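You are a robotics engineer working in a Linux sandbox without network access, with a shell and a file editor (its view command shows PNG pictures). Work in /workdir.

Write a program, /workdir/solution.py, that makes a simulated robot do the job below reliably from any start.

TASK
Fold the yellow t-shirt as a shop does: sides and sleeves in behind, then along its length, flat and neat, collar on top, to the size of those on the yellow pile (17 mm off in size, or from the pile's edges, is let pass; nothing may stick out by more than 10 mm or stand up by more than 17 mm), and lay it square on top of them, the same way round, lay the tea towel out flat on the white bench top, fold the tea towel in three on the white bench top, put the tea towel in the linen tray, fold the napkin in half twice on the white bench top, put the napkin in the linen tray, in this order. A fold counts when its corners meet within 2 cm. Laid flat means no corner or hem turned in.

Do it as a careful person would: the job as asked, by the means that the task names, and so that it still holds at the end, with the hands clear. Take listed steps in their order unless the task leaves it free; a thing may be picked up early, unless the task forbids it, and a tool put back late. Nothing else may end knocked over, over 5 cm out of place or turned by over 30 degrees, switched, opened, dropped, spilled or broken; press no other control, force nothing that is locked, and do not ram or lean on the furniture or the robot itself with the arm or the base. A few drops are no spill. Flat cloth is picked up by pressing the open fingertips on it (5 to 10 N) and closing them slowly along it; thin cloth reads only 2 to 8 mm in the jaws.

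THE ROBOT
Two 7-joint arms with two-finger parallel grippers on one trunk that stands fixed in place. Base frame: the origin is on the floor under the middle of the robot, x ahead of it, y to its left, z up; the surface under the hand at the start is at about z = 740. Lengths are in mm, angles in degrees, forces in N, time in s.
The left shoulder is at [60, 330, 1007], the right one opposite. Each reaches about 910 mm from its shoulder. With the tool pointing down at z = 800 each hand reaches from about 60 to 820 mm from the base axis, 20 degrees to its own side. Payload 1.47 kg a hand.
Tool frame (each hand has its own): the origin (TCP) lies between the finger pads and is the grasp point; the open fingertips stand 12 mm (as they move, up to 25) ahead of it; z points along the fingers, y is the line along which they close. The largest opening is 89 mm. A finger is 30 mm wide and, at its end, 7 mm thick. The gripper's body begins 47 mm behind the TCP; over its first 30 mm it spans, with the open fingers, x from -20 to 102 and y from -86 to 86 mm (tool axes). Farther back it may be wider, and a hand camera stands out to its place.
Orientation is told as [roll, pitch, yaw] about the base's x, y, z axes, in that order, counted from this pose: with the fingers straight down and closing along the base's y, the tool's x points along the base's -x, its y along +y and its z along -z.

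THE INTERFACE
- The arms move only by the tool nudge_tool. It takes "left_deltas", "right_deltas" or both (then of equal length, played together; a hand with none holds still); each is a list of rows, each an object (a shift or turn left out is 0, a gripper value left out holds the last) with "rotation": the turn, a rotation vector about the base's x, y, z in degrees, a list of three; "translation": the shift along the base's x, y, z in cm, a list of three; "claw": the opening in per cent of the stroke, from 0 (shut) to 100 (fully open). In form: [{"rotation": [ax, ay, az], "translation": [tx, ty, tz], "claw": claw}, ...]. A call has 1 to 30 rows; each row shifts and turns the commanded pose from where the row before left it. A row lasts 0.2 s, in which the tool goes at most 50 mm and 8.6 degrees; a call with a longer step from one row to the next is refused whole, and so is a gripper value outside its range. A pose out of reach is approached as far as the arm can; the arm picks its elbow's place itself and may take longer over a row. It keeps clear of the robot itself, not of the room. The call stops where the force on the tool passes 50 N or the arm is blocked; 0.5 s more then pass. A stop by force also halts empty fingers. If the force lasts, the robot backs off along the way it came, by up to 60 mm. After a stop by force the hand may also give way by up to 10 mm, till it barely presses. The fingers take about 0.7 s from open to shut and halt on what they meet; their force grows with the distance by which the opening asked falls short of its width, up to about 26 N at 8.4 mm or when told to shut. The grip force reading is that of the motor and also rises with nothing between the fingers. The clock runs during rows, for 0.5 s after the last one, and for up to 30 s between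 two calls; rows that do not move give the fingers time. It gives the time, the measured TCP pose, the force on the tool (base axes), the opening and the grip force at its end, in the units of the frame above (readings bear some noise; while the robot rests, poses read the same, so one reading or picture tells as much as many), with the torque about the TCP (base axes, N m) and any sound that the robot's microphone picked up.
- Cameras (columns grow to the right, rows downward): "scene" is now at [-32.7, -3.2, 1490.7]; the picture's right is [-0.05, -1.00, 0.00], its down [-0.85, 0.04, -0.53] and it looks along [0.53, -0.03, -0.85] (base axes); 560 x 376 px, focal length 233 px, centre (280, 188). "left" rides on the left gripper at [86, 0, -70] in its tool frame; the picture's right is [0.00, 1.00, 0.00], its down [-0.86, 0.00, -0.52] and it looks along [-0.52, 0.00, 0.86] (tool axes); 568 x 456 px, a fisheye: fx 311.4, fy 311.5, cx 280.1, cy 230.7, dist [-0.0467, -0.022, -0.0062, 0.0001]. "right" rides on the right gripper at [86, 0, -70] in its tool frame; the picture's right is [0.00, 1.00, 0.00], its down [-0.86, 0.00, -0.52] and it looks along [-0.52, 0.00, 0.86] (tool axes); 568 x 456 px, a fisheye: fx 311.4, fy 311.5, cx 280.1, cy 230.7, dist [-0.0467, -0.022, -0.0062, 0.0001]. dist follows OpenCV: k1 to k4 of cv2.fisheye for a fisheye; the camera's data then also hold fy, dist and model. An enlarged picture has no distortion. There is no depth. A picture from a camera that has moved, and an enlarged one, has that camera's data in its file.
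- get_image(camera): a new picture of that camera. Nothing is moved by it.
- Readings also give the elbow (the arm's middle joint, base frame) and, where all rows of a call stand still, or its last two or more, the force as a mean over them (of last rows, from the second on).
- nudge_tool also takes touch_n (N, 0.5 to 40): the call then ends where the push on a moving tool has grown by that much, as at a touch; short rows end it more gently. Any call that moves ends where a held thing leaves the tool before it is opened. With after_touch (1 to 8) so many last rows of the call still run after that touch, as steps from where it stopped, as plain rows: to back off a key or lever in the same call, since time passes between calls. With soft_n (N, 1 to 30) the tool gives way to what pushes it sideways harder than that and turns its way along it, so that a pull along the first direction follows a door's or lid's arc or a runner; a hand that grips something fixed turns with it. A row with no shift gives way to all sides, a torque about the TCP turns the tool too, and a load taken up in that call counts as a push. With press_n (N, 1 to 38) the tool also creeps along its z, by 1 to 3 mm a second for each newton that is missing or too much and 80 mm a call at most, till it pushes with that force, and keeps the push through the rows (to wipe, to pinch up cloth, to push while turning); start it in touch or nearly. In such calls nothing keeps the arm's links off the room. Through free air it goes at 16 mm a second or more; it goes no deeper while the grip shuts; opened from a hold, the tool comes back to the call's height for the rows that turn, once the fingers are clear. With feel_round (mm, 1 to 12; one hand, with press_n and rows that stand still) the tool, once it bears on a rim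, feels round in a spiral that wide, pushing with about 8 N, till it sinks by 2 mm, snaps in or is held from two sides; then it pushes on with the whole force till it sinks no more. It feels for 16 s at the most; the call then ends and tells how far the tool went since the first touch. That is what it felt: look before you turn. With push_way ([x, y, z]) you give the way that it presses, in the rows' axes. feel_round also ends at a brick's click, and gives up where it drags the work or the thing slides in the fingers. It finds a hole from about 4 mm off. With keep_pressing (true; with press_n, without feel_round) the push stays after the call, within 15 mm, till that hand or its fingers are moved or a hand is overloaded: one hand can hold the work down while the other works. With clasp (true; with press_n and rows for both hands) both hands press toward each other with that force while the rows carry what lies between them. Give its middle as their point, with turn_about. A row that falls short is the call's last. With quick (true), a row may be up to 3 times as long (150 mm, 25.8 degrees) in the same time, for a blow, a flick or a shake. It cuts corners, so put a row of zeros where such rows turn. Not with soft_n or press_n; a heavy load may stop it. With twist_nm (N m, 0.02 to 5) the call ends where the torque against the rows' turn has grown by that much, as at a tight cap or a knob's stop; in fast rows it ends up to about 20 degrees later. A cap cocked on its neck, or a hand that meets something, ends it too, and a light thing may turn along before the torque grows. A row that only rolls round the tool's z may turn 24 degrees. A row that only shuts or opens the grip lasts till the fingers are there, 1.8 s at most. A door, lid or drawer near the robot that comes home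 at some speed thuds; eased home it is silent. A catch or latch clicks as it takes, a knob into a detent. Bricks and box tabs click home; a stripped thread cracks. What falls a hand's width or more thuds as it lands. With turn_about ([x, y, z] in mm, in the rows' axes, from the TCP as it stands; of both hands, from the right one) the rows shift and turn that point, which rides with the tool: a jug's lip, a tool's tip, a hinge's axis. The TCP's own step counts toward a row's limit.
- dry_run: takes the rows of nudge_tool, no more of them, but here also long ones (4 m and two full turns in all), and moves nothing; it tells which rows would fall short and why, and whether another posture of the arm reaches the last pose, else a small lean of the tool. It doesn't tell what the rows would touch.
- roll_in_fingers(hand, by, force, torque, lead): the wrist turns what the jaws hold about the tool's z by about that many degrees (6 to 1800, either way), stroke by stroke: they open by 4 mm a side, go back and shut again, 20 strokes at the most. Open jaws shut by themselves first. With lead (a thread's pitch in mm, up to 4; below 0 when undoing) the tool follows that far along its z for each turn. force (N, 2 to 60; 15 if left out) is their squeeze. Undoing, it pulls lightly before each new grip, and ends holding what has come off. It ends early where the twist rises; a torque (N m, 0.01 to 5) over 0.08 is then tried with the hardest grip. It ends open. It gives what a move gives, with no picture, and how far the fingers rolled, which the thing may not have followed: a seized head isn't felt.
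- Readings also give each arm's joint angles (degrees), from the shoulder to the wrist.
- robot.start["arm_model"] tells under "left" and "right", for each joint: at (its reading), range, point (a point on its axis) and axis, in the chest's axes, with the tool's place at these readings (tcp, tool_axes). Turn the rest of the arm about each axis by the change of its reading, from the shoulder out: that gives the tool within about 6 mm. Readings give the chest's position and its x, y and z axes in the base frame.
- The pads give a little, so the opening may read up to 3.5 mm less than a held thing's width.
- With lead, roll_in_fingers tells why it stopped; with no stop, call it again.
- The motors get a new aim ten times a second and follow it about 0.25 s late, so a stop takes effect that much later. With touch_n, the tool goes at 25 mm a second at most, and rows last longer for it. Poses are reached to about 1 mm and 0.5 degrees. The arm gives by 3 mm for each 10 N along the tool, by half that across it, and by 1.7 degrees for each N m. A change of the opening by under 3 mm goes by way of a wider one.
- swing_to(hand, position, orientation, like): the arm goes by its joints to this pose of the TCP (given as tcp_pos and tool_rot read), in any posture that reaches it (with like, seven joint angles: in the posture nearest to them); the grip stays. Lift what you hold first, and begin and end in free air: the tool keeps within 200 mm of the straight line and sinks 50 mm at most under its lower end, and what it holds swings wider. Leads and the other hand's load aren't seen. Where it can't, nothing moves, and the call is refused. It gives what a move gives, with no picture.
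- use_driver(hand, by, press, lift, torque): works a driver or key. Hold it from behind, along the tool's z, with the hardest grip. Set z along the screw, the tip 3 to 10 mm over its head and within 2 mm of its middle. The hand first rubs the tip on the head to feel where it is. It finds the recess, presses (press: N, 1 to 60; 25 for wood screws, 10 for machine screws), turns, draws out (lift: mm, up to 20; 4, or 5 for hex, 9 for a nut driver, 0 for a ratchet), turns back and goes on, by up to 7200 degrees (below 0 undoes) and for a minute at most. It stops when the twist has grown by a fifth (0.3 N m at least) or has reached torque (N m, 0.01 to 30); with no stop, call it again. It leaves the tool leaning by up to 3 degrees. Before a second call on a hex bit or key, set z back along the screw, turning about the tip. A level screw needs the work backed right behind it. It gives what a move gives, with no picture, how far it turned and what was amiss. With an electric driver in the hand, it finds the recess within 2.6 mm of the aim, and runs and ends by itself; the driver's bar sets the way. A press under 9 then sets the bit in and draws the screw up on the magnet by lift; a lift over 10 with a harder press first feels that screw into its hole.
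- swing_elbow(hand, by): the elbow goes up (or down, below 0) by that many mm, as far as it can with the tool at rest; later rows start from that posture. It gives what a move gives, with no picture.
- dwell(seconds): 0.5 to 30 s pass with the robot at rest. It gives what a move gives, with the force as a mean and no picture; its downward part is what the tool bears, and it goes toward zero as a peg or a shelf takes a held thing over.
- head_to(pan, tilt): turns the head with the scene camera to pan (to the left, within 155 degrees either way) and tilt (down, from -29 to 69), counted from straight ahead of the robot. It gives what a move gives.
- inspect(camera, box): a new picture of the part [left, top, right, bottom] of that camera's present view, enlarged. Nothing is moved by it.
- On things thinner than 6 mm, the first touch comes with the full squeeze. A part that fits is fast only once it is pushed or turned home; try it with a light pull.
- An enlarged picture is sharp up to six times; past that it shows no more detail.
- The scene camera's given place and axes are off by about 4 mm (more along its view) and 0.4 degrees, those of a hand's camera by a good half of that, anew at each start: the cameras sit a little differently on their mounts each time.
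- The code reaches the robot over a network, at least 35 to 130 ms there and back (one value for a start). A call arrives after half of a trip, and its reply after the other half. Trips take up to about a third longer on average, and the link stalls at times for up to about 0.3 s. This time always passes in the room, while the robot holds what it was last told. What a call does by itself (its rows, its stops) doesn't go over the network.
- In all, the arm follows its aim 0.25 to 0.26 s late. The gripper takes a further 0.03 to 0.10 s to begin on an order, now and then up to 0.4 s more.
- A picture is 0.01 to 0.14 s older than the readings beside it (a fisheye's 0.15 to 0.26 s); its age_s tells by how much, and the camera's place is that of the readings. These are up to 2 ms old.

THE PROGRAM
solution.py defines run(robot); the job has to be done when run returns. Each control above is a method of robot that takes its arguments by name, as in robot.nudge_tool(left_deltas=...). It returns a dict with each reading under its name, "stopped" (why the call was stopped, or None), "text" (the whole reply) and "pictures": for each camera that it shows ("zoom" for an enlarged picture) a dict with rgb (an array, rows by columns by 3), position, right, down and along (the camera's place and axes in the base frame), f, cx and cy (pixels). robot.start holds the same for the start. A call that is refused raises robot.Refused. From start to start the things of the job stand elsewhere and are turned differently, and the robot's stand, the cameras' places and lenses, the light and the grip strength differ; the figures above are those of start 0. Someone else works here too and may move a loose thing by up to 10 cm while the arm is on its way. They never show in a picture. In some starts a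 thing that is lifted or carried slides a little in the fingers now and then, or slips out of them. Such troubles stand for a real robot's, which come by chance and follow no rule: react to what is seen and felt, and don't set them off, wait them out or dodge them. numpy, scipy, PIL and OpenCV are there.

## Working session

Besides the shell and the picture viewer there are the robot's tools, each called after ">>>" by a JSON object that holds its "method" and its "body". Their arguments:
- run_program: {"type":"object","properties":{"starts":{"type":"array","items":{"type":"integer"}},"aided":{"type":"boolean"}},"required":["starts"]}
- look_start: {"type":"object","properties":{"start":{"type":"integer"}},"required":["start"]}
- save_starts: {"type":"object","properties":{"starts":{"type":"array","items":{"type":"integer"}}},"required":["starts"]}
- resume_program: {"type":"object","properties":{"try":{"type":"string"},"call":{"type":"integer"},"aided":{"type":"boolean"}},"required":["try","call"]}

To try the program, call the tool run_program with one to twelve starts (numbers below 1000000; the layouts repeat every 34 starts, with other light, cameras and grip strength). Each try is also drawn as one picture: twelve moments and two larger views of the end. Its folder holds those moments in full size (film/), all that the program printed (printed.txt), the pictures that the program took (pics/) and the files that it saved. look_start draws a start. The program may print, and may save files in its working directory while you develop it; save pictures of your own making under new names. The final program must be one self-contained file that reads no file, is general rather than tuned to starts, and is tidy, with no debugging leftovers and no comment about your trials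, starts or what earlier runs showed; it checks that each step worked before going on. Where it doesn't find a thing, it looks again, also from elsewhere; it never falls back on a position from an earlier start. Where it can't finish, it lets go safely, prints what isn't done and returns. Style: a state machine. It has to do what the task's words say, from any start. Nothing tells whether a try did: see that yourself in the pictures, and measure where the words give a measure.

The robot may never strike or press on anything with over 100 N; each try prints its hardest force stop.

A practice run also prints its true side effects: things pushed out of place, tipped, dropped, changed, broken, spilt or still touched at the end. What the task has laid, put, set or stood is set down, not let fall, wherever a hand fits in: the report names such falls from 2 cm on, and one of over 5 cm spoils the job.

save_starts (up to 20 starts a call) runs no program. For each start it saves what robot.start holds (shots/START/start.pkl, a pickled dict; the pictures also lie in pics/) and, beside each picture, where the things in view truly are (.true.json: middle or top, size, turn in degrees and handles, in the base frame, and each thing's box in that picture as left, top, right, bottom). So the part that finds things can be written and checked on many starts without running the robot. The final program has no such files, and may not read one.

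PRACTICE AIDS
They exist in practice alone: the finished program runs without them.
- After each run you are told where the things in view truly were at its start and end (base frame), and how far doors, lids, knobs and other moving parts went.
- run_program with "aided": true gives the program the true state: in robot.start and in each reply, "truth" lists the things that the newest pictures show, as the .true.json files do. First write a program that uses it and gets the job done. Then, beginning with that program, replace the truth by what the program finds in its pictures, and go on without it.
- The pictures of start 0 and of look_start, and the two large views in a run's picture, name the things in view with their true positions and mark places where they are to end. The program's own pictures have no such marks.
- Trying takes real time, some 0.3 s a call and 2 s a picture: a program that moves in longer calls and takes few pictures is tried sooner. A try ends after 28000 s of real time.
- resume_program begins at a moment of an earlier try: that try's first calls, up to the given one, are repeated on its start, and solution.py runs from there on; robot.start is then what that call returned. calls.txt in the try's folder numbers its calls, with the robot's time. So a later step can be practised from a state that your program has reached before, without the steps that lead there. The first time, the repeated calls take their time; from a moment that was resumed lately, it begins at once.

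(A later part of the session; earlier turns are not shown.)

```bash
cd /workdir && cat src/b_vision.py
```

```text
# ---------------------------------------------------------------- pictures

# Hue range (degrees) and least saturation in the plane of log(red/green) and log(green/blue).
COLOURS = {
    "yellow": (62, 100, 0.25),
    "wood": (33, 62, 0.2),
    "pink": (-50, 15, 0.11),
    "blue": (-165, -105, 0.15),
    "red": (-5, 35, 0.5),
    "purple": (-110, -45, 0.25),
}


class Picture:
    """A camera picture that knows where its pixels lie in the room."""

    def __init__(self, data, error=np.zeros(6)):
        self.data = data
        self.rgb = np.asarray(data["rgb"])
        self.position = np.asarray(data["position"], float) + error[:3]
        self.axes = Rotation.from_rotvec(error[3:], degrees=True).as_matrix() @ np.column_stack(
            [data["right"], data["down"], data["along"]])
        self.focal = np.array([data["f"], data.get("fy", data["f"])])
        self.centre = np.array([data["cx"], data["cy"]]) - 0.5
        self.angles = np.linspace(0, 1.15, 200)
        self.radii = np.tan(self.angles)
        if data.get("model") == "fisheye":
            self.radii = self.angles * np.polyval([*data["dist"][::-1], 1], self.angles ** 2)

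    def pixels(self, xy, height=0.0):
        xy = np.asarray(xy, float)
        sight = (np.concatenate([xy, np.full_like(xy[..., :1], BENCH_Z + height)], -1) - self.position) @ self.axes
        aside = np.linalg.norm(sight[..., :2], axis=-1, keepdims=True) + 1e-9
        radius = np.interp(np.arctan2(aside, sight[..., 2:]), self.angles, self.radii)
        return self.centre + self.focal * sight[..., :2] / aside * radius

    def places(self, pixels, height=0.0):
        """Where the rays through pixels meet the level plane at that height."""
        flat = (np.asarray(pixels, float) - self.centre) / self.focal
        radius = np.linalg.norm(flat, axis=-1, keepdims=True) + 1e-9
        angle = np.interp(radius, self.radii, self.angles)
        rays = np.concatenate([flat / radius * np.sin(angle), np.cos(angle)], -1) @ self.axes.T
        return self.position[:2] + rays[..., :2] * (BENCH_Z + height - self.position[2]) / np.minimum(rays[..., 2:], -0.05)

    def hide(self, box):
        """Blacks out a patch of the bench."""
        self.rgb = cv2.fillPoly(self.rgb.copy(), [self.pixels(box.rim()).round().astype(np.int32)], (0, 0, 0))

    def mask(self, colour):
        level = np.log(cv2.GaussianBlur(self.rgb.astype(np.float32), (0, 0), 0.8) + 8)
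        tint = level[..., :2] - level[..., 1:]
        white = (np.abs(tint).max(2) < 0.3) & (self.rgb.max(2) < 250) & (self.rgb.min(2) > 70)
        if white.any():
            tint -= np.median(tint[white], axis=0)
        low, high, saturation = COLOURS[colour]
        hue = np.degrees(np.arctan2(tint[..., 1], tint[..., 0]))
        found = (hue > low) & (hue < high) & (np.linalg.norm(tint, axis=2) > saturation) & (self.rgb.max(2) > 30)
        found = cv2.medianBlur(found.astype(np.uint8), 3)
        return cv2.morphologyEx(found, cv2.MORPH_CLOSE, np.ones((5, 5), np.uint8)) if self.focal[0] > 400 else found

    def outlines(self, colour, height=0.0, least=5000.0):
        """The outlines of that colour over the bench, the largest first."""
        contours, _ = cv2.findContours(self.mask(colour), cv2.RETR_EXTERNAL, cv2.CHAIN_APPROX_NONE)
        shapes = [Outline(self.places(contour[:, 0], height)) for contour in contours if len(contour) > 20]
        shapes = [shape for shape in shapes if shape.area > least and 150 < shape.middle[0] < 1100 and abs(shape.middle[1]) < 850]
        return sorted(shapes, key=lambda shape: -shape.area)


class Outline:
    """A closed outline on a level plane."""

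    def __init__(self, points):
        self.points = np.asarray(points, np.float32)
        moments = cv2.moments(self.points)
        self.area = moments["m00"]
        self.middle = np.array([moments["m10"], moments["m01"]]) / max(self.area, 1e-6)

    def outside(self, points):
        """How far the points lie outside it."""
        return -np.array([cv2.pointPolygonTest(self.points, (float(x), float(y)), True) for x, y in points])

    def extreme(self, direction):
        """Its farthest point that way."""
        return self.points[np.argmax(self.points @ unit(direction))].astype(float)

    def box(self, near=0.0):
        """The least rectangle round it, described along its axis that is nearest to a direction."""
        direction = nearest(cv2.minAreaRect(self.points)[2], near, 90)
        return self.extent(direction)

    def extent(self, direction):
        axes = np.column_stack([unit(direction), unit(direction + 90)])
        local = self.points @ axes
        return Box(axes @ (local.min(0) + local.max(0)) / 2, direction, *np.ptp(local, axis=0))

    def edge(self, box, margin=20.0):
        """The box turned and shifted so that its near end lies along the outline's straight edge there."""
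        for _ in range(3):
            local = box.local(self.points)
            own = local[(np.abs(local[:, 0] + box.long / 2) < margin) & (np.abs(local[:, 1]) < 0.4 * box.wide)]
            if len(own) < 10:
                break
            dx, dy, x, y = cv2.fitLine(own[:, ::-1].astype(np.float32), cv2.DIST_HUBER, 1.5, 0.01, 0.01).ravel()
            end, direction = box.at(y - x * dy / dx), box.direction - math.degrees(math.atan(dy / dx))
            box = Box(end + unit(direction) * box.long / 2, direction, box.long, box.wide)
        return box

    def span(self, box, start, stop):
        """The mean offsets of its right and left edge from the box's axis, over a stretch along it."""
        local = box.local(self.points)
        local = local[(local[:, 0] > start) & (local[:, 0] < stop)]
        middle = (local[:, 1].min() + local[:, 1].max()) / 2
        return float(np.median(local[local[:, 1] < middle, 1])), float(np.median(local[local[:, 1] > middle, 1]))

    def sides(self, box, margin=25.0):
        """The rectangle of straight lines fitted to the sides that lie near those of a box."""
        for _ in range(3):
            local, slopes, weights, offsets = box.local(self.points), [], [], []
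            for axis, sign in ((0, -1), (0, 1), (1, -1), (1, 1)):
                half = np.array([box.long, box.wide]) / 2
                own = local[(np.abs(local[:, axis] - sign * half[axis]) < margin) & (np.abs(local[:, 1 - axis]) < 0.8 * half[1 - axis])]
                if len(own) < 10:
                    return box
                dx, dy, x, y = cv2.fitLine(own[:, [1 - axis, axis]].astype(np.float32), cv2.DIST_HUBER, 1.5, 0.01, 0.01).ravel()
                slopes.append(math.degrees(math.atan(dy / dx)) * (1 if axis else -1))
                weights.append(half[1 - axis] ** 2)
                offsets.append(y - x * dy / dx)
            box = Box(box.at(sum(offsets[:2]) / 2, sum(offsets[2:]) / 2), box.direction + np.average(slopes, weights=weights),
                      offsets[1] - offsets[0], offsets[3] - offsets[2])
        return box


class Box:
    """A rectangle: long along its direction, wide across it."""

    def __init__(self, middle, direction, long, wide):
        self.middle, self.direction, self.long, self.wide = np.asarray(middle, float), float(direction), float(long), float(wide)

    def at(self, along, left=0.0):
        return self.middle + unit(self.direction) * along + unit(self.direction + 90) * left

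    def local(self, points):
        return (np.asarray(points) - self.middle) @ np.column_stack([unit(self.direction), unit(self.direction + 90)])

    def corners(self):
        """Near left, near right, far right, far left."""
        return np.array([self.at(along * self.long / 2, left * self.wide / 2) for along, left in ((-1, 1), (-1, -1), (1, -1), (1, 1))])

    def moved(self, middle, direction=None):
        return Box(middle, self.direction if direction is None else direction, self.long, self.wide)

    def grown(self, margin):
        return Box(self.middle, self.direction, self.long + 2 * margin, self.wide + 2 * margin)

    def toward(self, other, share):
        return self.moved(self.middle + (other.middle - self.middle) * share, self.direction + (other.direction - self.direction) * share)

    def rim(self, step=12.0):
        corners = self.corners()
        return np.concatenate([np.linspace(start, stop, math.ceil(length(stop - start) / step), endpoint=False)
                               for start, stop in zip(corners, np.roll(corners, -1, axis=0))])

    def turned(self, quarters):
        size = (self.wide, self.long) if quarters % 2 else (self.long, self.wide)
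        return Box(self.middle, nearest(self.direction + 90 * quarters), *size)


def scene_error(pairs):
    """The scene camera's shift and turn that make its outlines agree with those of the hand cameras.

    Each pair is (scene picture, its outline, the hand cameras' outlines of the same flat thing).
    """
    samples = [(picture, picture.pixels(outline.points[::max(1, len(outline.points) // 80)]), others)
               for picture, outline, others in pairs]
    steps = np.diag([0.5, 0.5, 0.5, 0.03, 0.03, 0.03])

    def misfit(error, limit):
        gaps = [np.mean([other.outside(Picture(picture.data, error).places(pixels)) for other in others], axis=0)
                for picture, pixels, others in samples]
        return np.r_[np.tanh(np.concatenate(gaps) / limit) * limit / 4, error / [4, 4, 6, 0.4, 0.4, 0.4]]

    def slopes(error, limit):
        here = misfit(error, limit)
        return np.column_stack([(misfit(error + step, limit) - here) / step.sum() for step in steps])

    error = np.zeros(6)
    for limit in (18, 3):
        error = least_squares(misfit, error + 0.01, slopes, x_scale=steps.sum(0) * 3, max_nfev=8, args=(limit,)).x
    return error


class Eyes:
    """Takes pictures and finds things in them."""

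    def __init__(self, arms):
        self.arms = arms
        self.error = np.zeros(6)
        self.last = None

    def take(self, camera="scene"):
        data = self.arms.call("get_image", camera=camera)["pictures"][camera]
        self.last = Picture(data, self.error) if camera == "scene" else Picture(data)
        return self.last

    def enlarge(self, picture, points, height, camera="scene"):
        """A new picture of the part of a view that holds these points."""
        pixels = picture.pixels(points, height)
        size = picture.rgb.shape[1::-1]
        low, high = np.clip(pixels.min(0), 0, np.subtract(size, 20)), np.clip(pixels.max(0), 20, size)
        data = self.arms.call("inspect", camera=camera, box=[int(edge) for edge in (*low, *high)])["pictures"]["zoom"]
        self.last = Picture(data, self.error) if camera == "scene" else Picture(data)
        return self.last

    def from_above(self, hand, xy, height, distance, heading=None):
        heading = bearing(xy - SHOULDER[hand][:2]) if heading is None else heading
        self.arms.swing(hand, viewpoint(hand, xy, height, heading, distance))
        if self.arms.opening(hand) < 80:
            self.arms.open([hand], STROKE)
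        return self.take(hand)

    def find(self, name, colour, height=0.0, near=None):
        """The outline of the largest thing of that colour, or of the one nearest to a place."""
        self.arms.stow()
        scene = self.take()
        rough = choose(scene.outlines(colour, height), near)
        if rough is not None:
            frame = rough.extent(0)
            frame = Box(frame.middle, 0, frame.long + 50, frame.wide + 50)
            fine = choose(self.enlarge(scene, frame.corners(), height).outlines(colour, height), rough.middle)
            if fine is not None:
                return fine
        for hand, xy in (("left", (480, 0)), ("left", (600, 450)), ("right", (550, -400))):
            rough = choose(self.from_above(hand, np.array(xy), height, 450).outlines(colour, height), near)
            if rough is not None:
                rough = choose(self.from_above(hand, rough.middle, height, 450).outlines(colour, height), rough.middle)
            self.arms.stow()
            if rough is not None:
                return rough
        raise Failed(f"the {name} is not in sight")

    def calibrate(self):
        """Corrects the scene camera by what the hand cameras see of the flat shirt and napkin."""
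        pairs = []
        for name, colour, hand, headings, distance in (("t-shirt", "yellow", "left", (70, -110), 480),
                                                       ("napkin", "pink", "right", (90, -90), 400)):
            outline = self.find(name, colour)
            picture = self.last
            others = [choose(self.from_above(hand, outline.middle, 0, distance, heading).outlines(colour), outline.middle)
                      for heading in headings]
            others = [other for other in others if other is not None and length(other.middle - outline.middle) < 40]
            if others and picture.position[2] > 1400:
                pairs.append((picture, outline, others))
        if pairs:
            self.error = scene_error(pairs)

    def front_edge(self):
        """The x at which the bench top begins."""
        self.arms.stow()
        scene = self.take()
        xs = np.arange(430.0, 100.0, -2)
        pixels = scene.pixels(np.stack(np.meshgrid(xs, np.linspace(-90, 90, 13)), -1)).astype(np.float32)
        red = np.median(cv2.remap(scene.rgb[..., 0], pixels[..., 0], pixels[..., 1], cv2.INTER_LINEAR), axis=0)
        return float(xs[np.argmax(red < 0.6 * np.median(red[:50]))] + 5)


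def choose(outlines, near=None):
    """The first outline, or the one nearest to a place."""
    if near is not None:
        outlines = sorted((outline for outline in outlines if length(outline.middle - near) < 250),
                          key=lambda outline: length(outline.middle - near))
    return outlines[0] if outlines else None
```

```bash
cd /workdir && cat src/c_cloth.py src/d_shirt.py
```

```text
# ---------------------------------------------------------------- handling cloth

PINCH_FORCE = 6.5


def pinch(arms, grips, opening, thickness=1.0, clear=3.0, tries=3):
    """Pinches up cloth with each hand of grips = {hand: (xy, heading, tilt)}; tells whether all hold some."""
    def above(height):
        return {hand: (*pose(hand, xy, height, heading, tilt, 0, opening), opening) for hand, (xy, heading, tilt) in grips.items()}

    for hand, goal in above(70).items():
        arms.swing(hand, goal)
    for attempt in range(tries):
        arms.move([above(35 if attempt else 70)], rest=2)
        arms.move([above(thickness + clear)], speed=130, rest=2)
        widths = np.linspace(opening, 5 + 0.6 * thickness, max(1, round((opening - 4) / 9)) + 1)[1:]
        creep = {"translation": [0, 0, -0.01]}
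        rows = [STILL] * (6 + int(clear // 3)) + [dict(creep, claw=claw(width)) for width in widths] + [creep]
        arms.play({hand: rows for hand in grips}, press_n=PINCH_FORCE)
        arms.play({hand: [STILL, {"claw": 0}, STILL] for hand in grips}, press_n=2.5)
        grips = {hand: grip for hand, grip in grips.items() if arms.opening(hand) < HELD}
        if not grips:
            return True
        arms.move([{hand: (arms.position(hand) + [0, 0, 6], None, 22) for hand in grips}], rest=1)
    return False


def rub(arms, hand, route, height, force=2.0, speed=60):
    """Slides a thing through a route of (place, direction), with the open fingertips pressed on it."""
    far, facing = max(route, key=lambda step: length(step[0] - SHOULDER[hand][:2]))
    axes = pose(hand, far, height + 30, bearing(far - SHOULDER[hand][:2]), opening=STROKE)[1]

    def at(xy, direction, z):
        turned = Rotation.from_euler("z", direction - facing, degrees=True).as_matrix() @ axes
        return np.array([xy[0], xy[1], z]) - turned[:, 2] * tip_ahead(STROKE), turned, STROKE

    arms.swing(hand, at(*route[0], BENCH_Z + height + 70))
    arms.move([{hand: at(*route[0], BENCH_Z + height + 8 + 15 * abs(axes[2, 0]))}], rest=2)
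    arms.shift([hand], (0, 0, -height - 20), touch_n=min(force, 3.0))
    if force > 3:
        arms.play({hand: [STILL] * 5}, press_n=force, push_way=[0, 0, -1])
    z = arms.tip(hand)[2]
    arms.move([{hand: at(*step, z)[:2]} for step in route[1:]], speed=speed, turn=15, press_n=force, push_way=[0, 0, -1])
    arms.shift([hand], (0, 0, 70), speed=150)


def withdraw(arms, hands=HANDS):
    arms.shift(hands, (0, 70, 60), speed=240)
    arms.stow(hands)


class Ridge:
    """A line of cloth, pinched up by one hand or two, that is to be laid over in some direction.

    Each hand has (its place to the left of the ridge's middle, its heading from that direction, its tilt).
    """

    def __init__(self, arms, **hands):
        self.arms, self.hands = arms, hands

    def poses(self, middle, direction, height, roll=0.0, opening=3.0):
        """A roll leans the hands forward, so that the fingers trail."""
        return {hand: pose(hand, middle + unit(direction + 90) * left, height, direction + heading, tilt,
                           roll * np.sign(heading), opening) for hand, (left, heading, tilt) in self.hands.items()}

    def pinch(self, middle, direction, opening, **options):
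        return pinch(self.arms, {hand: (middle + unit(direction + 90) * left, direction + heading, tilt)
                                 for hand, (left, heading, tilt) in self.hands.items()}, opening, **options)

    def held(self):
        return all(self.arms.opening(hand) >= HELD for hand in self.hands)

    def stretch(self, by):
        """Has the hands hold the ridge that much farther apart."""
        middle = np.mean([left for left, _, _ in self.hands.values()])
        self.hands = {hand: (left + np.sign(left - middle) * by / 2, *rest) for hand, (left, *rest) in self.hands.items()}

    def carry(self, steps, **options):
        """Goes through steps of (middle, direction, height[, roll])."""
        return self.arms.move([self.poses(*step) for step in steps], **options)

    def sweep(self, origin, direction, steps, **options):
        """Goes through steps of (distance from the origin, height[, roll])."""
        return self.carry([(origin + unit(direction) * ahead, direction, *rest) for ahead, *rest in steps], **options)

    def lay(self, end, direction, hang, height, roll, floor=0.0, drag=30.0, speed=130):
        """Lays the hanging cloth out so that it trails behind the ridge, which comes to rest at the end."""
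        start = -hang - drag
        self.sweep(end, direction, [(start - 10, floor + hang + 30, roll)], speed=150)
        self.sweep(end, direction, [(start + 15, floor + hang - 15, roll), (22 - hang, floor + hang - 22, roll),
                                    (-45, max(height, floor + 45), roll), (0, height, roll)], speed=speed)

    def release(self, end, direction, height, roll, opening=24.0, ahead=25.0):
        poses = self.poses(end, direction, height, roll, opening)
        self.arms.move([{hand: (*goal, opening) for hand, goal in poses.items()}], rest=2)
        self.sweep(end, direction, [(ahead, height + 20, roll, opening), (1.3 * ahead, height + 90, roll / 2, opening)], speed=180)


# ---------------------------------------------------------------- the t-shirt

PILE_HEIGHT = 42.0
BENCH_DEPTH = 740.0
SIDE_FOLD = 84.0            # from the shirt's centre line to the middle of each side fold
SIDE_TAPER = {1: 1.0, -1: 1.0}      # the folds close in toward the collar, where the sleeves push them out
HEM_SHARE = 0.468           # the share of the shirt's length that goes underneath
FOLD_INSET = 17.0           # from the sides to the hands on the cross fold
FOLD_OPENING = 60.0
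FOLD_ROLL = 48.0
FOLD_TOE = 8.0
FOLD_DRAG = 15.0
FOLD_SPEED = 80.0
FOLD_HANG = 195.0           # how far the shirt hangs below the fingertips
GRIP_BEHIND = 96.0          # from the folded shirt's middle back to the fingertips on the fold
PRINT_BEHIND = 33.0         # from the folded shirt's middle back to its two outer flowers

# The ridge's way for each side, as (distance outward, height, roll): up and in, then down and out.
TUCKS = {1: ([(-30, 60), (-140, 180)], [(30, 24, 20), (55, 10, 20)]),
         -1: ([(-25, 60), (-70, 130), (-145, 168)], [(-100, 140), (-45, 83, 15), (-8, 21, 30), (10, 10, 30)])}


def shirt_frame(outline):
    """The box round the unfolded length of the shirt, with its near end on the hem."""
    frame = outline.extent(0)
    right, left = outline.span(frame, 40 - frame.long / 2, 200 - frame.long / 2)
    frame = outline.edge(Box(frame.at(0, (right + left) / 2), 0, frame.long, left - right))
    right, left = outline.span(frame, 40 - frame.long / 2, 200 - frame.long / 2)
    long = outline.extent(frame.direction).long
    return Box(frame.at((long - frame.long) / 2, (right + left) / 2), frame.direction, long, left - right)


def tuck_side(arms, frame, side):
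    """Folds the side and sleeve beyond the fold line in behind the shirt."""
    middle = frame.at(210 - frame.long / 2, side * SIDE_FOLD)
    outward = frame.direction + (90 - SIDE_TAPER[side]) * side
    near, far = ("right", "left") if middle[1] - 65 * side > 0 else ("left", "right")
    ridge = Ridge(arms, **{near: (175 * side, -90 * side, 0), far: (-175 * side, -90 * side, 0)})
    held = ridge.pinch(middle, outward, 32, thickness=4, clear=6)
    if held:
        up, down = TUCKS[side]
        ridge.sweep(middle, outward, up, speed=150)
        ridge.sweep(middle, outward, down, speed=120)
        ahead, height, roll = down[-1]
        ridge.release(middle + unit(outward) * ahead, outward, height - 6, roll, opening=31)
    else:
        ridge.release(middle, outward, 4, 0, ahead=0)
    arms.stow((near, far) if side * SIDE[near] < 0 else (far, near))
    return held


def flowers(picture, near, height):
    """The middle of the shirt's two outer flowers and the direction of its collar, or None."""
    red, purple = (choose(picture.outlines(colour, height, 120), near) for colour in ("red", "purple"))
    if red is None or purple is None or not 35 < length(red.middle - purple.middle) < 85:
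        return None
    return (red.middle + purple.middle) / 2, bearing(red.middle - purple.middle) - 90


def find_pile(eyes, shirt, guess=None):
    """The box of the pile's top, directed toward the collar."""
    if guess is None:
        eyes.arms.stow()
        places = [outline.middle for outline in eyes.take().outlines("yellow", PILE_HEIGHT - 15)
                  if length(outline.middle - shirt.middle) > 200] + [np.array([720.0, -330.0])]
    else:
        places = [guess.middle]
    for xy in places:
        for _ in range(3):
            picture = eyes.from_above("right", xy, PILE_HEIGHT, 300)
            picture.hide(shirt.grown(4))
            outline = choose(picture.outlines("yellow", PILE_HEIGHT - 10), xy)
            if outline is None:
                break
            if length(outline.middle - xy) < 25:
                red = choose(picture.outlines("red", PILE_HEIGHT, 120), outline.middle)
                box = outline.box(0 if red is None else bearing(red.middle - outline.middle) - 135)
                if 190 < box.long < 250 and 155 < box.wide < 210:
                    return Box(box.middle, nearest(box.direction), box.long, box.wide)
            xy = outline.middle
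    raise Failed("the pile is not in sight")


def room(box, obstacles):
    """The least gap between a box and some points."""
    return float((np.abs(box.local(obstacles)) - [box.long / 2, box.wide / 2]).max(1).min())


def room_along(route, obstacles):
    return min(room(start.toward(stop, share), obstacles)
               for start, stop in zip(route, route[1:]) for share in np.linspace(0, 1, 12))


def route_out(pile, obstacles):
    """Boxes that lead the pile, clear of other things, to where both hands can lay the shirt on it."""
    def strain(box):
        axes = orient(box.direction + 90, -FOLD_TOE, -FOLD_ROLL)
        tips = np.r_[box.at(box.long / 2 + FOLD_DRAG, 70), BENCH_Z + PILE_HEIGHT + FOLD_HANG + 35]
        return max(0.0, wrist_distance("left", tips - axes[:, 2] * tip_ahead(0), axes) - WRIST_REACH)

    ends = [pile.moved((x, y), direction) for x in range(540, 780, 15) for y in range(-380, 0, 8) for direction in range(-12, 9, 4)]
    gaps = [room(end, obstacles) for end in ends]
    costs = [strain(end) + 1.5 * max(0.0, 38 - gap) + length(end.middle - pile.middle) / 12 + max(0.0, 620 - end.middle[0]) / 8
             + abs(end.direction - pile.direction) / 3 if gap > 16 else np.inf for end, gap in zip(ends, gaps)]
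    for index in np.argsort(costs)[:min(400, np.isfinite(costs).sum())]:
        end, least = ends[index], min(room(pile, obstacles), gaps[index], 32) - 3
        for out, back in ((0, 0), (0, 50), (20, 50), (0, 100), (30, 100), (30, 150), (30, 200)):
            route = [pile, pile.moved(pile.middle + [out, 0]), end.moved(end.at(back)), end]
            if room_along(route, obstacles) >= least:
                return route
    raise Failed("there is no free way to bring the pile within reach")


def route_home(pile, home, obstacles):
    """Boxes that lead the pile forward, to the right and forward again, back to its place."""
    least = min(room(pile, obstacles), room(home, obstacles), 28) - 3
    turn, options = home.direction - pile.direction, []
    for first in range(0, 240, 15):
        for last in range(-30, 240, 15):
            start, stop = pile.at(first), home.at(-last)
            across = length(stop - start)
            total = max(first + across + max(last, 0), 6 * abs(turn), 1.0)
            route = [pile, pile.moved(start, pile.direction + turn * first / total),
                     pile.moved(stop, pile.direction + turn * (first + across) / total), home]
            slant = abs(nearest(bearing(stop - start) + 90 - (route[1].direction + route[2].direction) / 2, 0, 180))
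            cost = (slant * min(1.0, across / 40) + max(0.0, start[0] - 720, stop[0] - 720) / 4 + max(0, -last)
                    + 4 * (first > 0) + 4 * (last > 0))
            options.append((cost, route if last > 0 else route[:3]))
    options.sort(key=lambda option: option[0])
    return next((route for _, route in options if room_along(route, obstacles) >= least), options[0][1])


def draw_pile(arms, route):
    """Slides the bare pile along a route by pressing on its top."""
    rub(arms, "right", [(box.at(-20), box.direction) for box in route], PILE_HEIGHT, 9.0)


def push_pile(arms, start, stop):
    """Pushes the pile from one box to another with the open fingertips, low down on the side that trails."""
    ahead, left = start.toward(stop, 0.5).local(stop.middle)
    if ahead > abs(left):
        spot, away, heading, tilt = np.array([-start.long / 2 - 8, -start.long / 2 * left / ahead]), np.array([-1, 0]), 0, 35
    else:
        side = -np.sign(left)
        spot, away = np.array([-start.wide / 2 * ahead / abs(left), side * (start.wide / 2 + 18)]), np.array([0, side])
        heading, tilt = 90 * side, 0
    spot = np.where(away == 0, np.clip(spot, -35, 35), spot)

    def at(share, gap, height):
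        box = start.toward(stop, share)
        return {"right": (*pose("right", box.at(*spot + away * gap), height, box.direction + heading, tilt, 0, STROKE), STROKE)}

    arms.swing("right", at(0, 35, 130)["right"])
    arms.move([at(0, 35, 90)], rest=1)
    if arms.move([at(0, 35, 4)], touch_n=6) is None:
        arms.move([at(share, 0, 4) for share in np.linspace(0, 1, 6)], speed=60, turn=15)
        arms.move([at(1, 25, 4)])
    arms.shift(["right"], (0, 0, 120))


def fold_onto_pile(arms, frame, pile):
    """Folds the narrowed shirt across and lays it on the pile."""
    middle, toward_hem = frame.at((HEM_SHARE - 0.5) * frame.long), frame.direction + 180
    grip = max(frame.wide / 2 - FOLD_INSET, 66.0)
    ridge = Ridge(arms, left=(-grip, -90, 0), right=(grip, 90, 0))
    if not ridge.pinch(middle, toward_hem, FOLD_OPENING, thickness=8, clear=14):
        ridge.release(middle, toward_hem, 8, 0, ahead=0)
        withdraw(arms)
        return False
    ridge = Ridge(arms, left=(-grip, -90, -FOLD_TOE), right=(grip, 90, -FOLD_TOE))
    ridge.sweep(middle, toward_hem, [(-25, 60, 10), (-90, 150, 25), (-150, 240, 40), (-160, 275, FOLD_ROLL)], speed=LIFT_SPEED)
    end, forward = pile.at(-GRIP_BEHIND), pile.direction + 180
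    ridge.lay(end, forward, FOLD_HANG, PILE_HEIGHT + 8, FOLD_ROLL, floor=PILE_HEIGHT, drag=FOLD_DRAG, speed=FOLD_SPEED)
    ridge.release(end, forward, PILE_HEIGHT - 4, FOLD_ROLL, opening=30, ahead=35)
    return True


def pat_fold(arms, pile):
    """Presses the cross fold flat."""
    ridge = Ridge(arms, left=(-62, -90, -5), right=(62, 90, -5))
    ridge.sweep(pile.at(-85), pile.direction + 180, [(0, PILE_HEIGHT + 90, 0, 30), (0, PILE_HEIGHT + 35, 0, 30)])
    arms.shift(HANDS, (0, 0, -33), touch_n=5)
    arms.shift(HANDS, (0, 0, 70), (0, 70, 90))


def pat_shoulders(arms, pile):
    """Pats the shoulders in flush with the pile's sides, with the backs of the shut fingers."""
    def at(gap, height):
        return {hand: (*pose(hand, pile.at(PAT_AHEAD, SIDE[hand] * (pile.wide / 2 + 11 + gap)), height, pile.direction, 15), 0)
                for hand in HANDS}

    for hand, goal in at(60, 130).items():
        arms.swing(hand, goal)
    arms.move([at(55, 100), at(55, 25)])
    arms.move([at(0, 25), at(-PAT_IN, PILE_HEIGHT + 4)] if PAT_IN else [at(0, 25)], speed=50, rest=1)
    arms.move([at(25, PILE_HEIGHT + 8), at(70, 130)], speed=120)


def stack(eyes, pile):
    """A picture from above of the pile with the shirt on it, and their outline."""
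    picture = eyes.from_above("right", pile.middle, PILE_HEIGHT, 320)
    outline = choose(picture.outlines("yellow", PILE_HEIGHT + 8), pile.middle)
    if outline is None:
        raise Failed("the pile is not in sight")
    return picture, outline


LIFT_SPEED = 150.0
PAT_AHEAD = 72.0
PAT_IN = 0.0
```

```bash
cd /workdir && cat dev/hook.py dev/s4.py dev/mk.sh dev/post.sh
```

```text
# ---- dev hooks
import time, pickle, builtins, traceback
np.set_printoptions(precision=1, suppress=True, linewidth=200)
_LOG=open('log.txt','w'); _T0=time.time(); _KEEP=[]; _A=[None]; TAG=['']
def log(*a): builtins.print(*[round(x,1) if isinstance(x,float) else x for x in a],file=_LOG,flush=True)
def stamp(): return f"[{_A[0].readings['clock']:.0f}/{time.time()-_T0:.0f}]"
def truth(name): return [t for t in _A[0].readings.get('truth',[]) if t['name']==name]
def dump(): pickle.dump(_KEEP,open('keep.pkl','wb'))
STARTS= {0: [440, 466, 1000], 1: [425, 183, 1073], 2: [460, 446, 985], 3: [408, 220, 1031], 4: [410, 214, 1024], 5: [503, 418, 1041], 6: [404, 226, 1078], 7: [389, 346, 1063], 8: [387, 254, 1074], 9: [381, 420, 1063], 10: [426, 425, 1087], 11: [410, 215, 1065], 12: [477, 450, 1014], 13: [410, 214, 1041], 14: [391, 248, 1068], 15: [482, 370, 1012], 16: [428, 175, 1076], 17: [476, 407, 1068], 18: [425, 323, 1002], 19: [417, 200, 1075], 20: [431, 261, 1078], 21: [500, 414, 996], 22: [415, 205, 1053], 23: [419, 379, 1087], 24: [442, 371, 987], 25: [419, 197, 1023], 26: [426, 266, 1012], 27: [419, 196, 1075], 28: [452, 454, 1009], 29: [484, 420, 999], 30: [468, 234, 982], 31: [451, 404, 1087], 32: [456, 450, 1048], 33: [443, 230, 979]}
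def layout(robot):
    p=np.array(robot.start['left_tcp_pos'])
    return min(STARTS,key=lambda s:np.linalg.norm(p-STARTS[s]))
_call=Arms.call
def _logged(self,name,**kw):
    _A[0]=self
    r=_call(self,name,**kw)
    st=r.get('stopped')
    if st and 'as much as was asked' not in st: log('  STOP',stamp(),TAG[0],name,st[:130])
    tx=r.get('text') or ''
    if not st and 'short' in tx: log('  SHORT',stamp(),TAG[0],tx[max(0,tx.index('short')-80):][:220].replace('\n',' '))
    if name in('get_image','inspect'):
        p=dict(r['pictures']['zoom' if name=='inspect' else kw['camera']]); p['rgb']=cv2.imencode('.png',np.ascontiguousarray(p['rgb']))[1]
        _KEEP.append((TAG[0]+':'+kw['camera'][0]+('z' if name=='inspect' else ''),p,r.get('truth')))
    if kw.get('press_n')==2.5: log('  pinch',stamp(),*[f"{h[0]}{self.opening(h)}" for h in HANDS if h+'_deltas' in kw])
    return r
Arms.call=_logged
def note(tag,obj): _KEEP.append((tag,None,obj))
def bx(b): return f"({b.middle[0]:.0f},{b.middle[1]:.0f}) {b.direction:.1f}deg {b.long:.0f}x{b.wide:.0f}"
Box.__repr__=bx
def guarded(f,*a):
    try: f(*a)
    except Exception as e: log('EXC',stamp(),repr(e)[:250],[l.strip()[-60:] for l in traceback.format_exc().split('\n') if 'line' in l][-5:-1])
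def state(tag,eyes,near):
    TAG[0]=tag
    try: s=shirt_on_pile(eyes,near)
    except Failed: s=None
    b=sorted(truth('folded yellow t-shirt'),key=lambda t:-t['centre'][2]); t=truth('yellow t-shirt')
    P=Box(b[0]['centre'][:2],nearest(b[0]['yaw']+90,0,180),229,189) if b else near
    L=lambda x:P.local(np.array(x)[...,:2]).round().astype(int).tolist()
    log(' ',tag,stamp(),'pile',P,'n',len(b),'print',s and (L(s.middle),round(s.direction-P.direction,1)))
    if t: log('      corners',L(t[0]['corners']),'hem',L(t[0]['own_corners'][:2]),'neck',L(t[0]['neck']),'top',t[0]['top_z']-782,'z',[int(c[2]-782) for c in t[0]['corners']])
    return s,P
def push(arms,a,side,dist):
    local,head,tilt=((-a.long/2-12,0),0,35) if side=='near' else ((0,a.wide/2+22),90,0)
    d=unit(a.direction) if side=='near' else unit(a.direction-90)
    g=lambda s,h:(*pose('right',a.at(*local)+d*s,h,a.direction+head,tilt,opening=STROKE),STROKE)
    arms.swing('right',g(-25,120)); arms.move([{'right':g(-25,4)}],speed=120,rest=1); arms.move([{'right':g(dist+4,4)}],speed=60); arms.move([{'right':g(dist-15,4)},{'right':g(dist-25,110)}])
def shirt(arms):
    eyes=Eyes(arms); arms.stow(); arms.call('head_to',pan=0,tilt=58); TAG[0]='cal'; eyes.calibrate(); front=eyes.front_edge()
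    TAG[0]='flat'; f=shirt_frame(eyes.find('t-shirt','yellow',2)); body=f.wide
    tuck_side(arms,f,1)
    TAG[0]='one'; g=shirt_frame(eyes.find('t-shirt','yellow',4)); log(' one',stamp(),g)
    tuck_side(arms,Box(g.at(0,(body-g.wide)/2),g.direction,g.long,body),-1)
    TAG[0]='two'; o=eyes.find('t-shirt','yellow',7); g=o.sides(o.box()); g2=o.extent(g.direction); g=Box(g.at(g.local(g2.middle)[0]),g.direction,g2.long,g.wide); log(' two',stamp(),g,[np.round(o.span(g,s,s+80)) for s in(-200,-40,100)])
    TAG[0]='nap'; nap=eyes.find('napkin','pink')
    TAG[0]='pile'; home=find_pile(eyes,g2); r=pile_route(home,[nap.points[::6],o.points[::6]],front+BENCH_DEPTH); log(' route',r)
    slide_pile(arms,r,PILE_HEIGHT,5); TAG[0]='park'; pile=find_pile(eyes,g2,r[-1]); log(' parked',stamp(),pile,[(b['centre'],b['yaw']+90) for b in truth('folded yellow t-shirt')])
    _lay=Ridge.lay
    def lay(self,end,direction,hang,height,roll,floor=0,drag=30,speed=130):
        self.sweep(end,direction,[(-hang-drag-10,floor+hang+30,roll)],speed=150,rest=2); TAG[0]='hang'; eyes.enlarge(eyes.take(),Box(pile.at(100),0,300,420).corners(),150); TAG[0]='lay'
        _lay(self,end,direction,hang,height,roll,floor,drag,speed)
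    Ridge.lay=lay
    TAG[0]='fold'; arms.stow(); fold_onto_pile(arms,g,pile); withdraw(arms,['left'])
    state('laid',eyes,pile); TAG[0]='pat'; arms.stow()
    for h,goal in fold_ridge(arms).poses(pile.at(-88),pile.direction+180,PILE_HEIGHT+90).items(): arms.swing(h,goal)
    pat(arms,pile); withdraw(arms,['left']); s,P=state('patted',eyes,pile)
    back=[pile]+r[-2::-1]
    if BACK: slide_pile(arms,back,PILE_HEIGHT+35,BACK)
    else:
        push(arms,pile,'near',50); push(arms,Box(pile.at(50),pile.direction,pile.long,pile.wide),'left',100); home=Box(pile.at(50,-100),pile.direction,pile.long,pile.wide)
    log(' home',home); state('back',eyes,home)
def run(robot):
    L=layout(robot)
    shift=dict(TUCKS={1:(TUCKS[1][0],[(30,24,20),(55,10,20)]),-1:TUCKS[-1]})
    V={0:dict(BACK=6),1:dict(BACK=15,FOLD_ROLL=60),2:dict(BACK=10,FOLD_DRAG=8),3:dict(BACK=0,FOLD_ROLL=35),4:dict(BACK=20,**shift),5:dict(BACK=15,FOLD_GRIP=76),
       6:dict(BACK=25,FOLD_SPEED=70,**shift),7:dict(BACK=0,FOLD_STRETCH=8),9:dict(BACK=10,FOLD_OPENING=46),11:dict(BACK=0,FOLD_DRAG=45),12:dict(BACK=15,FOLD_SPEED=220),31:dict(BACK=10,FOLD_OPENING=72,FOLD_HANG=174,GRIP_BEHIND=92)}[L]
    globals().update(V); log('L',L,{k:v for k,v in V.items() if k!='TUCKS'})
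    guarded(shirt,Arms(robot)); dump()
#!/bin/bash
cd /workdir; cat "$@" > solution.py; python3 -m py_compile solution.py && echo built
#!/bin/bash
# post.sh N : keep the pickles of run N and print its logs
cd /workdir; date; n=$(printf %03d $1); mkdir -p keep/r$1
for d in $(ls -d runs/${n}_start* | sort -t t -k3 -n); do s=${d##*start}; cp $d/keep.pkl keep/r$1/$s.pkl 2>/dev/null; cat $d/log.txt | sed -e 's/array//g' -e 's/np.float64//g' -e 's/\.0\b//g' -e 's/, /,/g' | awk '/^  pinch/{printf " p(%s %s)",$3,$4; next}{printf "\n%s",$0}' | cut -c1-330; done
```

```bash
cd /workdir && cat dev/e15.py
```

```text
def away(b):
    c=b.truth('yellow t-shirt')[0]['centre']
    pinch(b,{'right':((c[0]+20,c[1]),tool(180))},40,step=30)
    b.move(right=[([c[0],c[1],1100],),([760,-520,1080],tool(180,40,0)),([840,-600,830],)],speed=240); b.move(right=(None,None,60),hold=2)
    b.move(right=([640,-480,1000],tool(180)),speed=240)
def laydown(g,m0,phi,L,r,zend=4,drag=45,z0=0,r0=None):
    """hands end at m0"""
    d=dirv(phi); r0=r if r0 is None else r0; s=m0-d*(L+drag)
    g.path([(s-d*25,phi,z0+L+30,r0)],speed=150)
    g.path([(s+d*15,phi,z0+L-15,r0),(s+d*(drag+22),phi,z0+L-22,r0),(m0-d*45,phi,zend+42,r),(m0,phi,zend,r)],speed=130)
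def towel(b,V):
    D,C,B,A=np.array(b.truth('tea towel')[0]['own_corners'])[:,:2]; bx,by=b.truth('white bench top')[0]['top'][:2]; x0=bx-370
    away(b); stow(b,['right']); yc=25
    if not grab(b,{'right':(A+dirv(42)*V['d'],-45,0)},V['opb']): return
    if not grab(b,{'left':(C+[-10,-12],-45,0)},60,clear=14): return
    b.move(right=[([A[0]+30,A[1]-50,900],),([450,yc-180,1080],tool(180))],left=[([C[0],C[1]-60,900],),([450,yc+210,1080],tool(180))],speed=200)
    b.move(right=([450,yc-250,1080],),left=([450,yc+280,1080],),touch_n=2)
    yl,yr=b.pos('left')[1]-5,b.pos('right')[1]+5
    b.move(right=[([620,yr,1050],),([540,yr,960],),([390,yr,810],),([340,yr,770],)],left=[([620,yl,1050],),([540,yl,960],),([390,yl,810],),([340,yl,770],)],speed=150)
    b.move(left=(None,None,50),hold=2); b.move(left=([340,yl,900],)); stow(b,['left'])
    D,C,B,A=look(b,'tea towel','tri',260,330)
    e=ang(B-A); inw=e+135; pb=B+dirv(inw)*V['d']
    if not grab(b,{'left':(pb,inw+90,0)},V['opb']): return
    pa=b.pos('right')[:2]; w=min(np.linalg.norm(pb-pa),250)/2; mid=(pa+pb)/2; e=ang(pb-pa)
    def H(m,e,z,w,l=0):
        T=Rot.from_euler('y',l,degrees=True).as_matrix(); m=np.array(m,float)
        P={'left':pose('left',m+dirv(e)*w,z,e-135+V['tw']*(e>89)),'right':pose('right',m-dirv(e)*w,z,e-45-V['tw']*(e>89))}
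        return {h:(p+R[:,2]*25-T@R[:,2]*25,T@R) for h,(p,R) in P.items()}
    def run_(W,**kw):
        r=b.move(**{h:[p[h] for p in W] for h in HANDS},**kw)
        if r['stopped'] and 'touch' not in r['stopped']: print('   stop',r['stopped'][:90])
    xs=x0+70; M=np.array([xs,yc])
    run_([H(mid,e,120,w),H((mid+M)/2+[40,0],(e+90)/2,330,w),H(M,90,485,w)],speed=200)
    run_([H(M,90,485,w+30)],touch_n=1.5); w=(b.pos('left')[1]-b.pos('right')[1])/2-3
    l=V['lean']; dr=V['drag']; xe=xs+455+dr
    run_([H([xs+70,yc],90,410,w),H([xs+85+dr,yc],90,390,w),H([xe-220,yc],90,230,w),H([xe-70,yc],90,70,w,l/2),H([xe,yc],90,4+abs(l)*.2,w,l)],speed=V['v'])
    b.move(left=(None,None,V['rel']/.89),right=(None,None,V['rel']/.89),hold=2)
    b.move(**{h:[(b.pos(h)+[15,SIDE[h]*15,V['up']],),(b.pos(h)+[25,SIDE[h]*30,V['up']+10],),(b.pos(h)+[15,SIDE[h]*40,110],)] for h in HANDS},speed=120); stow(b)
    c=look(b,'tea towel','laid',260,260); print('   sides',[dist(c,i,(i+1)%4) for i in range(4)])
    D,C,B,A=c; phi=ang(D+C-A-B); d=dirv(phi); end=(C+D)/2; m=end-d*V['p']; op=V['op']; r=V['roll']
    o=145-V['inset']; g=Ridge(b,{'left':(-o,-90,0),'right':(o,90,0)})
    if not ridge_grab(g,m,phi,op): return
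    q=end-d*(op/2-4)
    g.path([(m+d*20,phi,50),(end-d*150,phi,105),(end-d*80,phi,70,r/2),(q,phi,6,r)],speed=120)
    g.release(q,phi,5,r); part(b)
    c=look(b,'tea towel','three',150,220); D,C,B,A=c; print('   DCBA along',((end-c)@d).round(),'across',((c-end)@dirv(phi-90)).round())
    tc,ty=tray_pose(b)
    psi=phi-90; u=dirv(psi); m=(B+C)/2-u*V['in']
    g=Ridge(b,{'left':(0,-90,0)}); op=V['op3']
    if not ridge_grab(g,m,psi,op,thick=3,clear=14): return
    out=ang(tc-[60,330]); p2=out+(ty-out+90)%180-90; v=dirv(p2); L=265; q=tc+v*(145-V['in']-5)
    psi=wrap(psi); s=q-v*(L+55)
    if np.linalg.norm(s-[60,330])<290: print('   near',s)
    g.path([(m-u*20,psi,80),(m-u*120,psi,L+40),((m+s)/2+[60,-30],(psi+p2)/2,L+70)],speed=170)
    laydown(g,q,p2,L,V['r3'],zend=12,drag=30,z0=15,r0=0)
    g.release(q,p2,11,V['r3'],back=5); stow(b,['left'])
    c=look(b,'tea towel','in tray',200,220); print('   DCBA along',((c-tc)@v).round(),'across',((c-tc)@dirv(p2+90)).round())
def napkin(b,V):
    b.pic(); m,a=frame(np.array(b.truth('napkin')[0]['own_corners'])[:,:2]); x0=b.truth('white bench top')[0]['top'][0]-370
    h='right'; go(b,h,*pose(h,m,70,a-90,0,0,89)); b.move(right=(*pose(h,m,8,a-90,0,0,89),100),hold=2)
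    b.move(right=(b.pos(h)-[0,0,25],),touch_n=2); z=b.pos(h)[2]
    b.move(right=[([x0+170,m[1]+40,z],orient(-90)),([x0+170,-150,z],),([x0+225,-10,z],)],speed=60,turn=15,press_n=2); b.move(right=(b.pos(h)+[0,0,90],)); stow(b,[h])
    m,a=frame(look(b,'napkin','slid',zoom=False)); phi=a+90; d=dirv(phi); r=V['nroll']; op=V['nop']
    o=135-V['ninset']; g=Ridge(b,{'left':(o,-90,0),'right':(-o,-90,0)})
    if not ridge_grab(g,m,phi,op,keep=70): return
    L=138-op/2
    g.path([(m,phi,50),(m-d*30,phi,L+25)],speed=130); q=m+d*95
    laydown(g,q,phi,L,r,drag=25); g.release(q,phi,3,r); part(b)
    c=look(b,'napkin','fold1'); print('   gaps',dist(c,0,1),dist(c,2,3))
    a=ang(c[3]+c[2]-c[0]-c[1]); m=c.mean(0)+dirv(a+90)*V['mid']; phi=a+180; d=dirv(phi); op=V['nop2']; o=V['two']
    g=Ridge(b,{'left':(-o,-90,-18),'right':(o,90,-18)} if o else {'left':(0,-90,0)})
    if not ridge_grab(g,m,phi,op,thick=2,clear=8,keep=70,force=V['f2']): return
    L=138-op/2; q=m+d*80
    g.path([(m,phi,50),(m-d*50,phi,L+25)],speed=130)
    laydown(g,q,phi,L,r,zend=5); g.release(q,phi,4,r); part(b,list(g.hands))
    c=look(b,'napkin','fold2',120,140); print('   spread',spread(c))
    k=c.mean(0); inw=a+135; g=Ridge(b,{'left':(0,90,0)}); psi=inw+180; m=k+dirv(inw)*V['nd']
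    if not ridge_grab(g,m,psi,V['nop3'],thick=3,clear=10): return
    tc,ty=tray_pose(b); out=ang(tc-[60,330]); p2=out+(ty+45-out+45)%90-45; v=dirv(p2); L=165; q=tc+v*72; psi=wrap(psi); u=dirv(psi)
    g.path([(m-u*20,psi,70),(m-u*70,psi,L+40),([480,200],(psi+p2)/2,L+80)],speed=170)
    laydown(g,q,p2,L,0,zend=18,drag=20,z0=20); g.release(q,p2,17,0,back=5); stow(b,['left'])
    c=look(b,'napkin','in tray',200,220); print('   spread',spread(c),'off',(np.array(b.truth('napkin')[0]['centre'][:2])-tc).round())
def run(robot):
    b=Bot(robot); L=layout(robot)
    B=dict(d=18,opb=56,lean=0,drag=25,v=160,rel=32,up=20,tw=0,p=290,inset=36,op=60,roll=30,op3=56,r3=0,nroll=35,nop=74,ninset=33,nop2=72,two=0,mid=55,f2=6.5,nd=16,nop3=56,**{'in':14})
    VV={0:{},2:dict(d=14,opb=50,nop=70,op3=48,two=36),3:dict(lean=-20,nop=80,op3=66,nd=22,nop3=66,**{'in':20}),5:dict(rel=60,up=1,nop=88,op=76,r3=-20,mid=40),
        8:dict(drag=50,nop=70,ninset=48,op3=64,f2=9.5,**{'in':8}),10:dict(tw=30,nop=80,ninset=20,r3=20,nroll=50),11:dict(v=240,nop=74,two=40,op3=70,nd=10,nop3=48,**{'in':26}),
        12:dict(rel=14,up=1,nop=88,nop2=84,op=76,r3=-20),15:dict(d=12,opb=46,drag=0,nop=70,op3=44,nroll=20,**{'in':8}),17:dict(tw=-30,nop=80,nop2=80,mid=66,op3=80,**{'in':24}),
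        21:dict(lean=-35,nop=74,two=34,nop2=80,f2=9.5,r3=20),29:dict(rel=60,up=20,nop=88,ninset=48,mid=30,nd=22,nop3=72)}
    V=dict(B,**VV[L]); print('L',L,VV[L]); begin(b)
    for f in (towel,napkin):
        try: f(b,V)
        except Exception as e: print('EXC',repr(e)[:200],b.r['stopped'])
        try: b.move(left=(None,None,50),right=(None,None,50),hold=2); part(b) if b.pos('left')[2]<900 or b.pos('right')[2]<900 else 0
        except Exception as e: print('EXC',repr(e)[:200])
    print('real',round(time.time()-b.t0))
```

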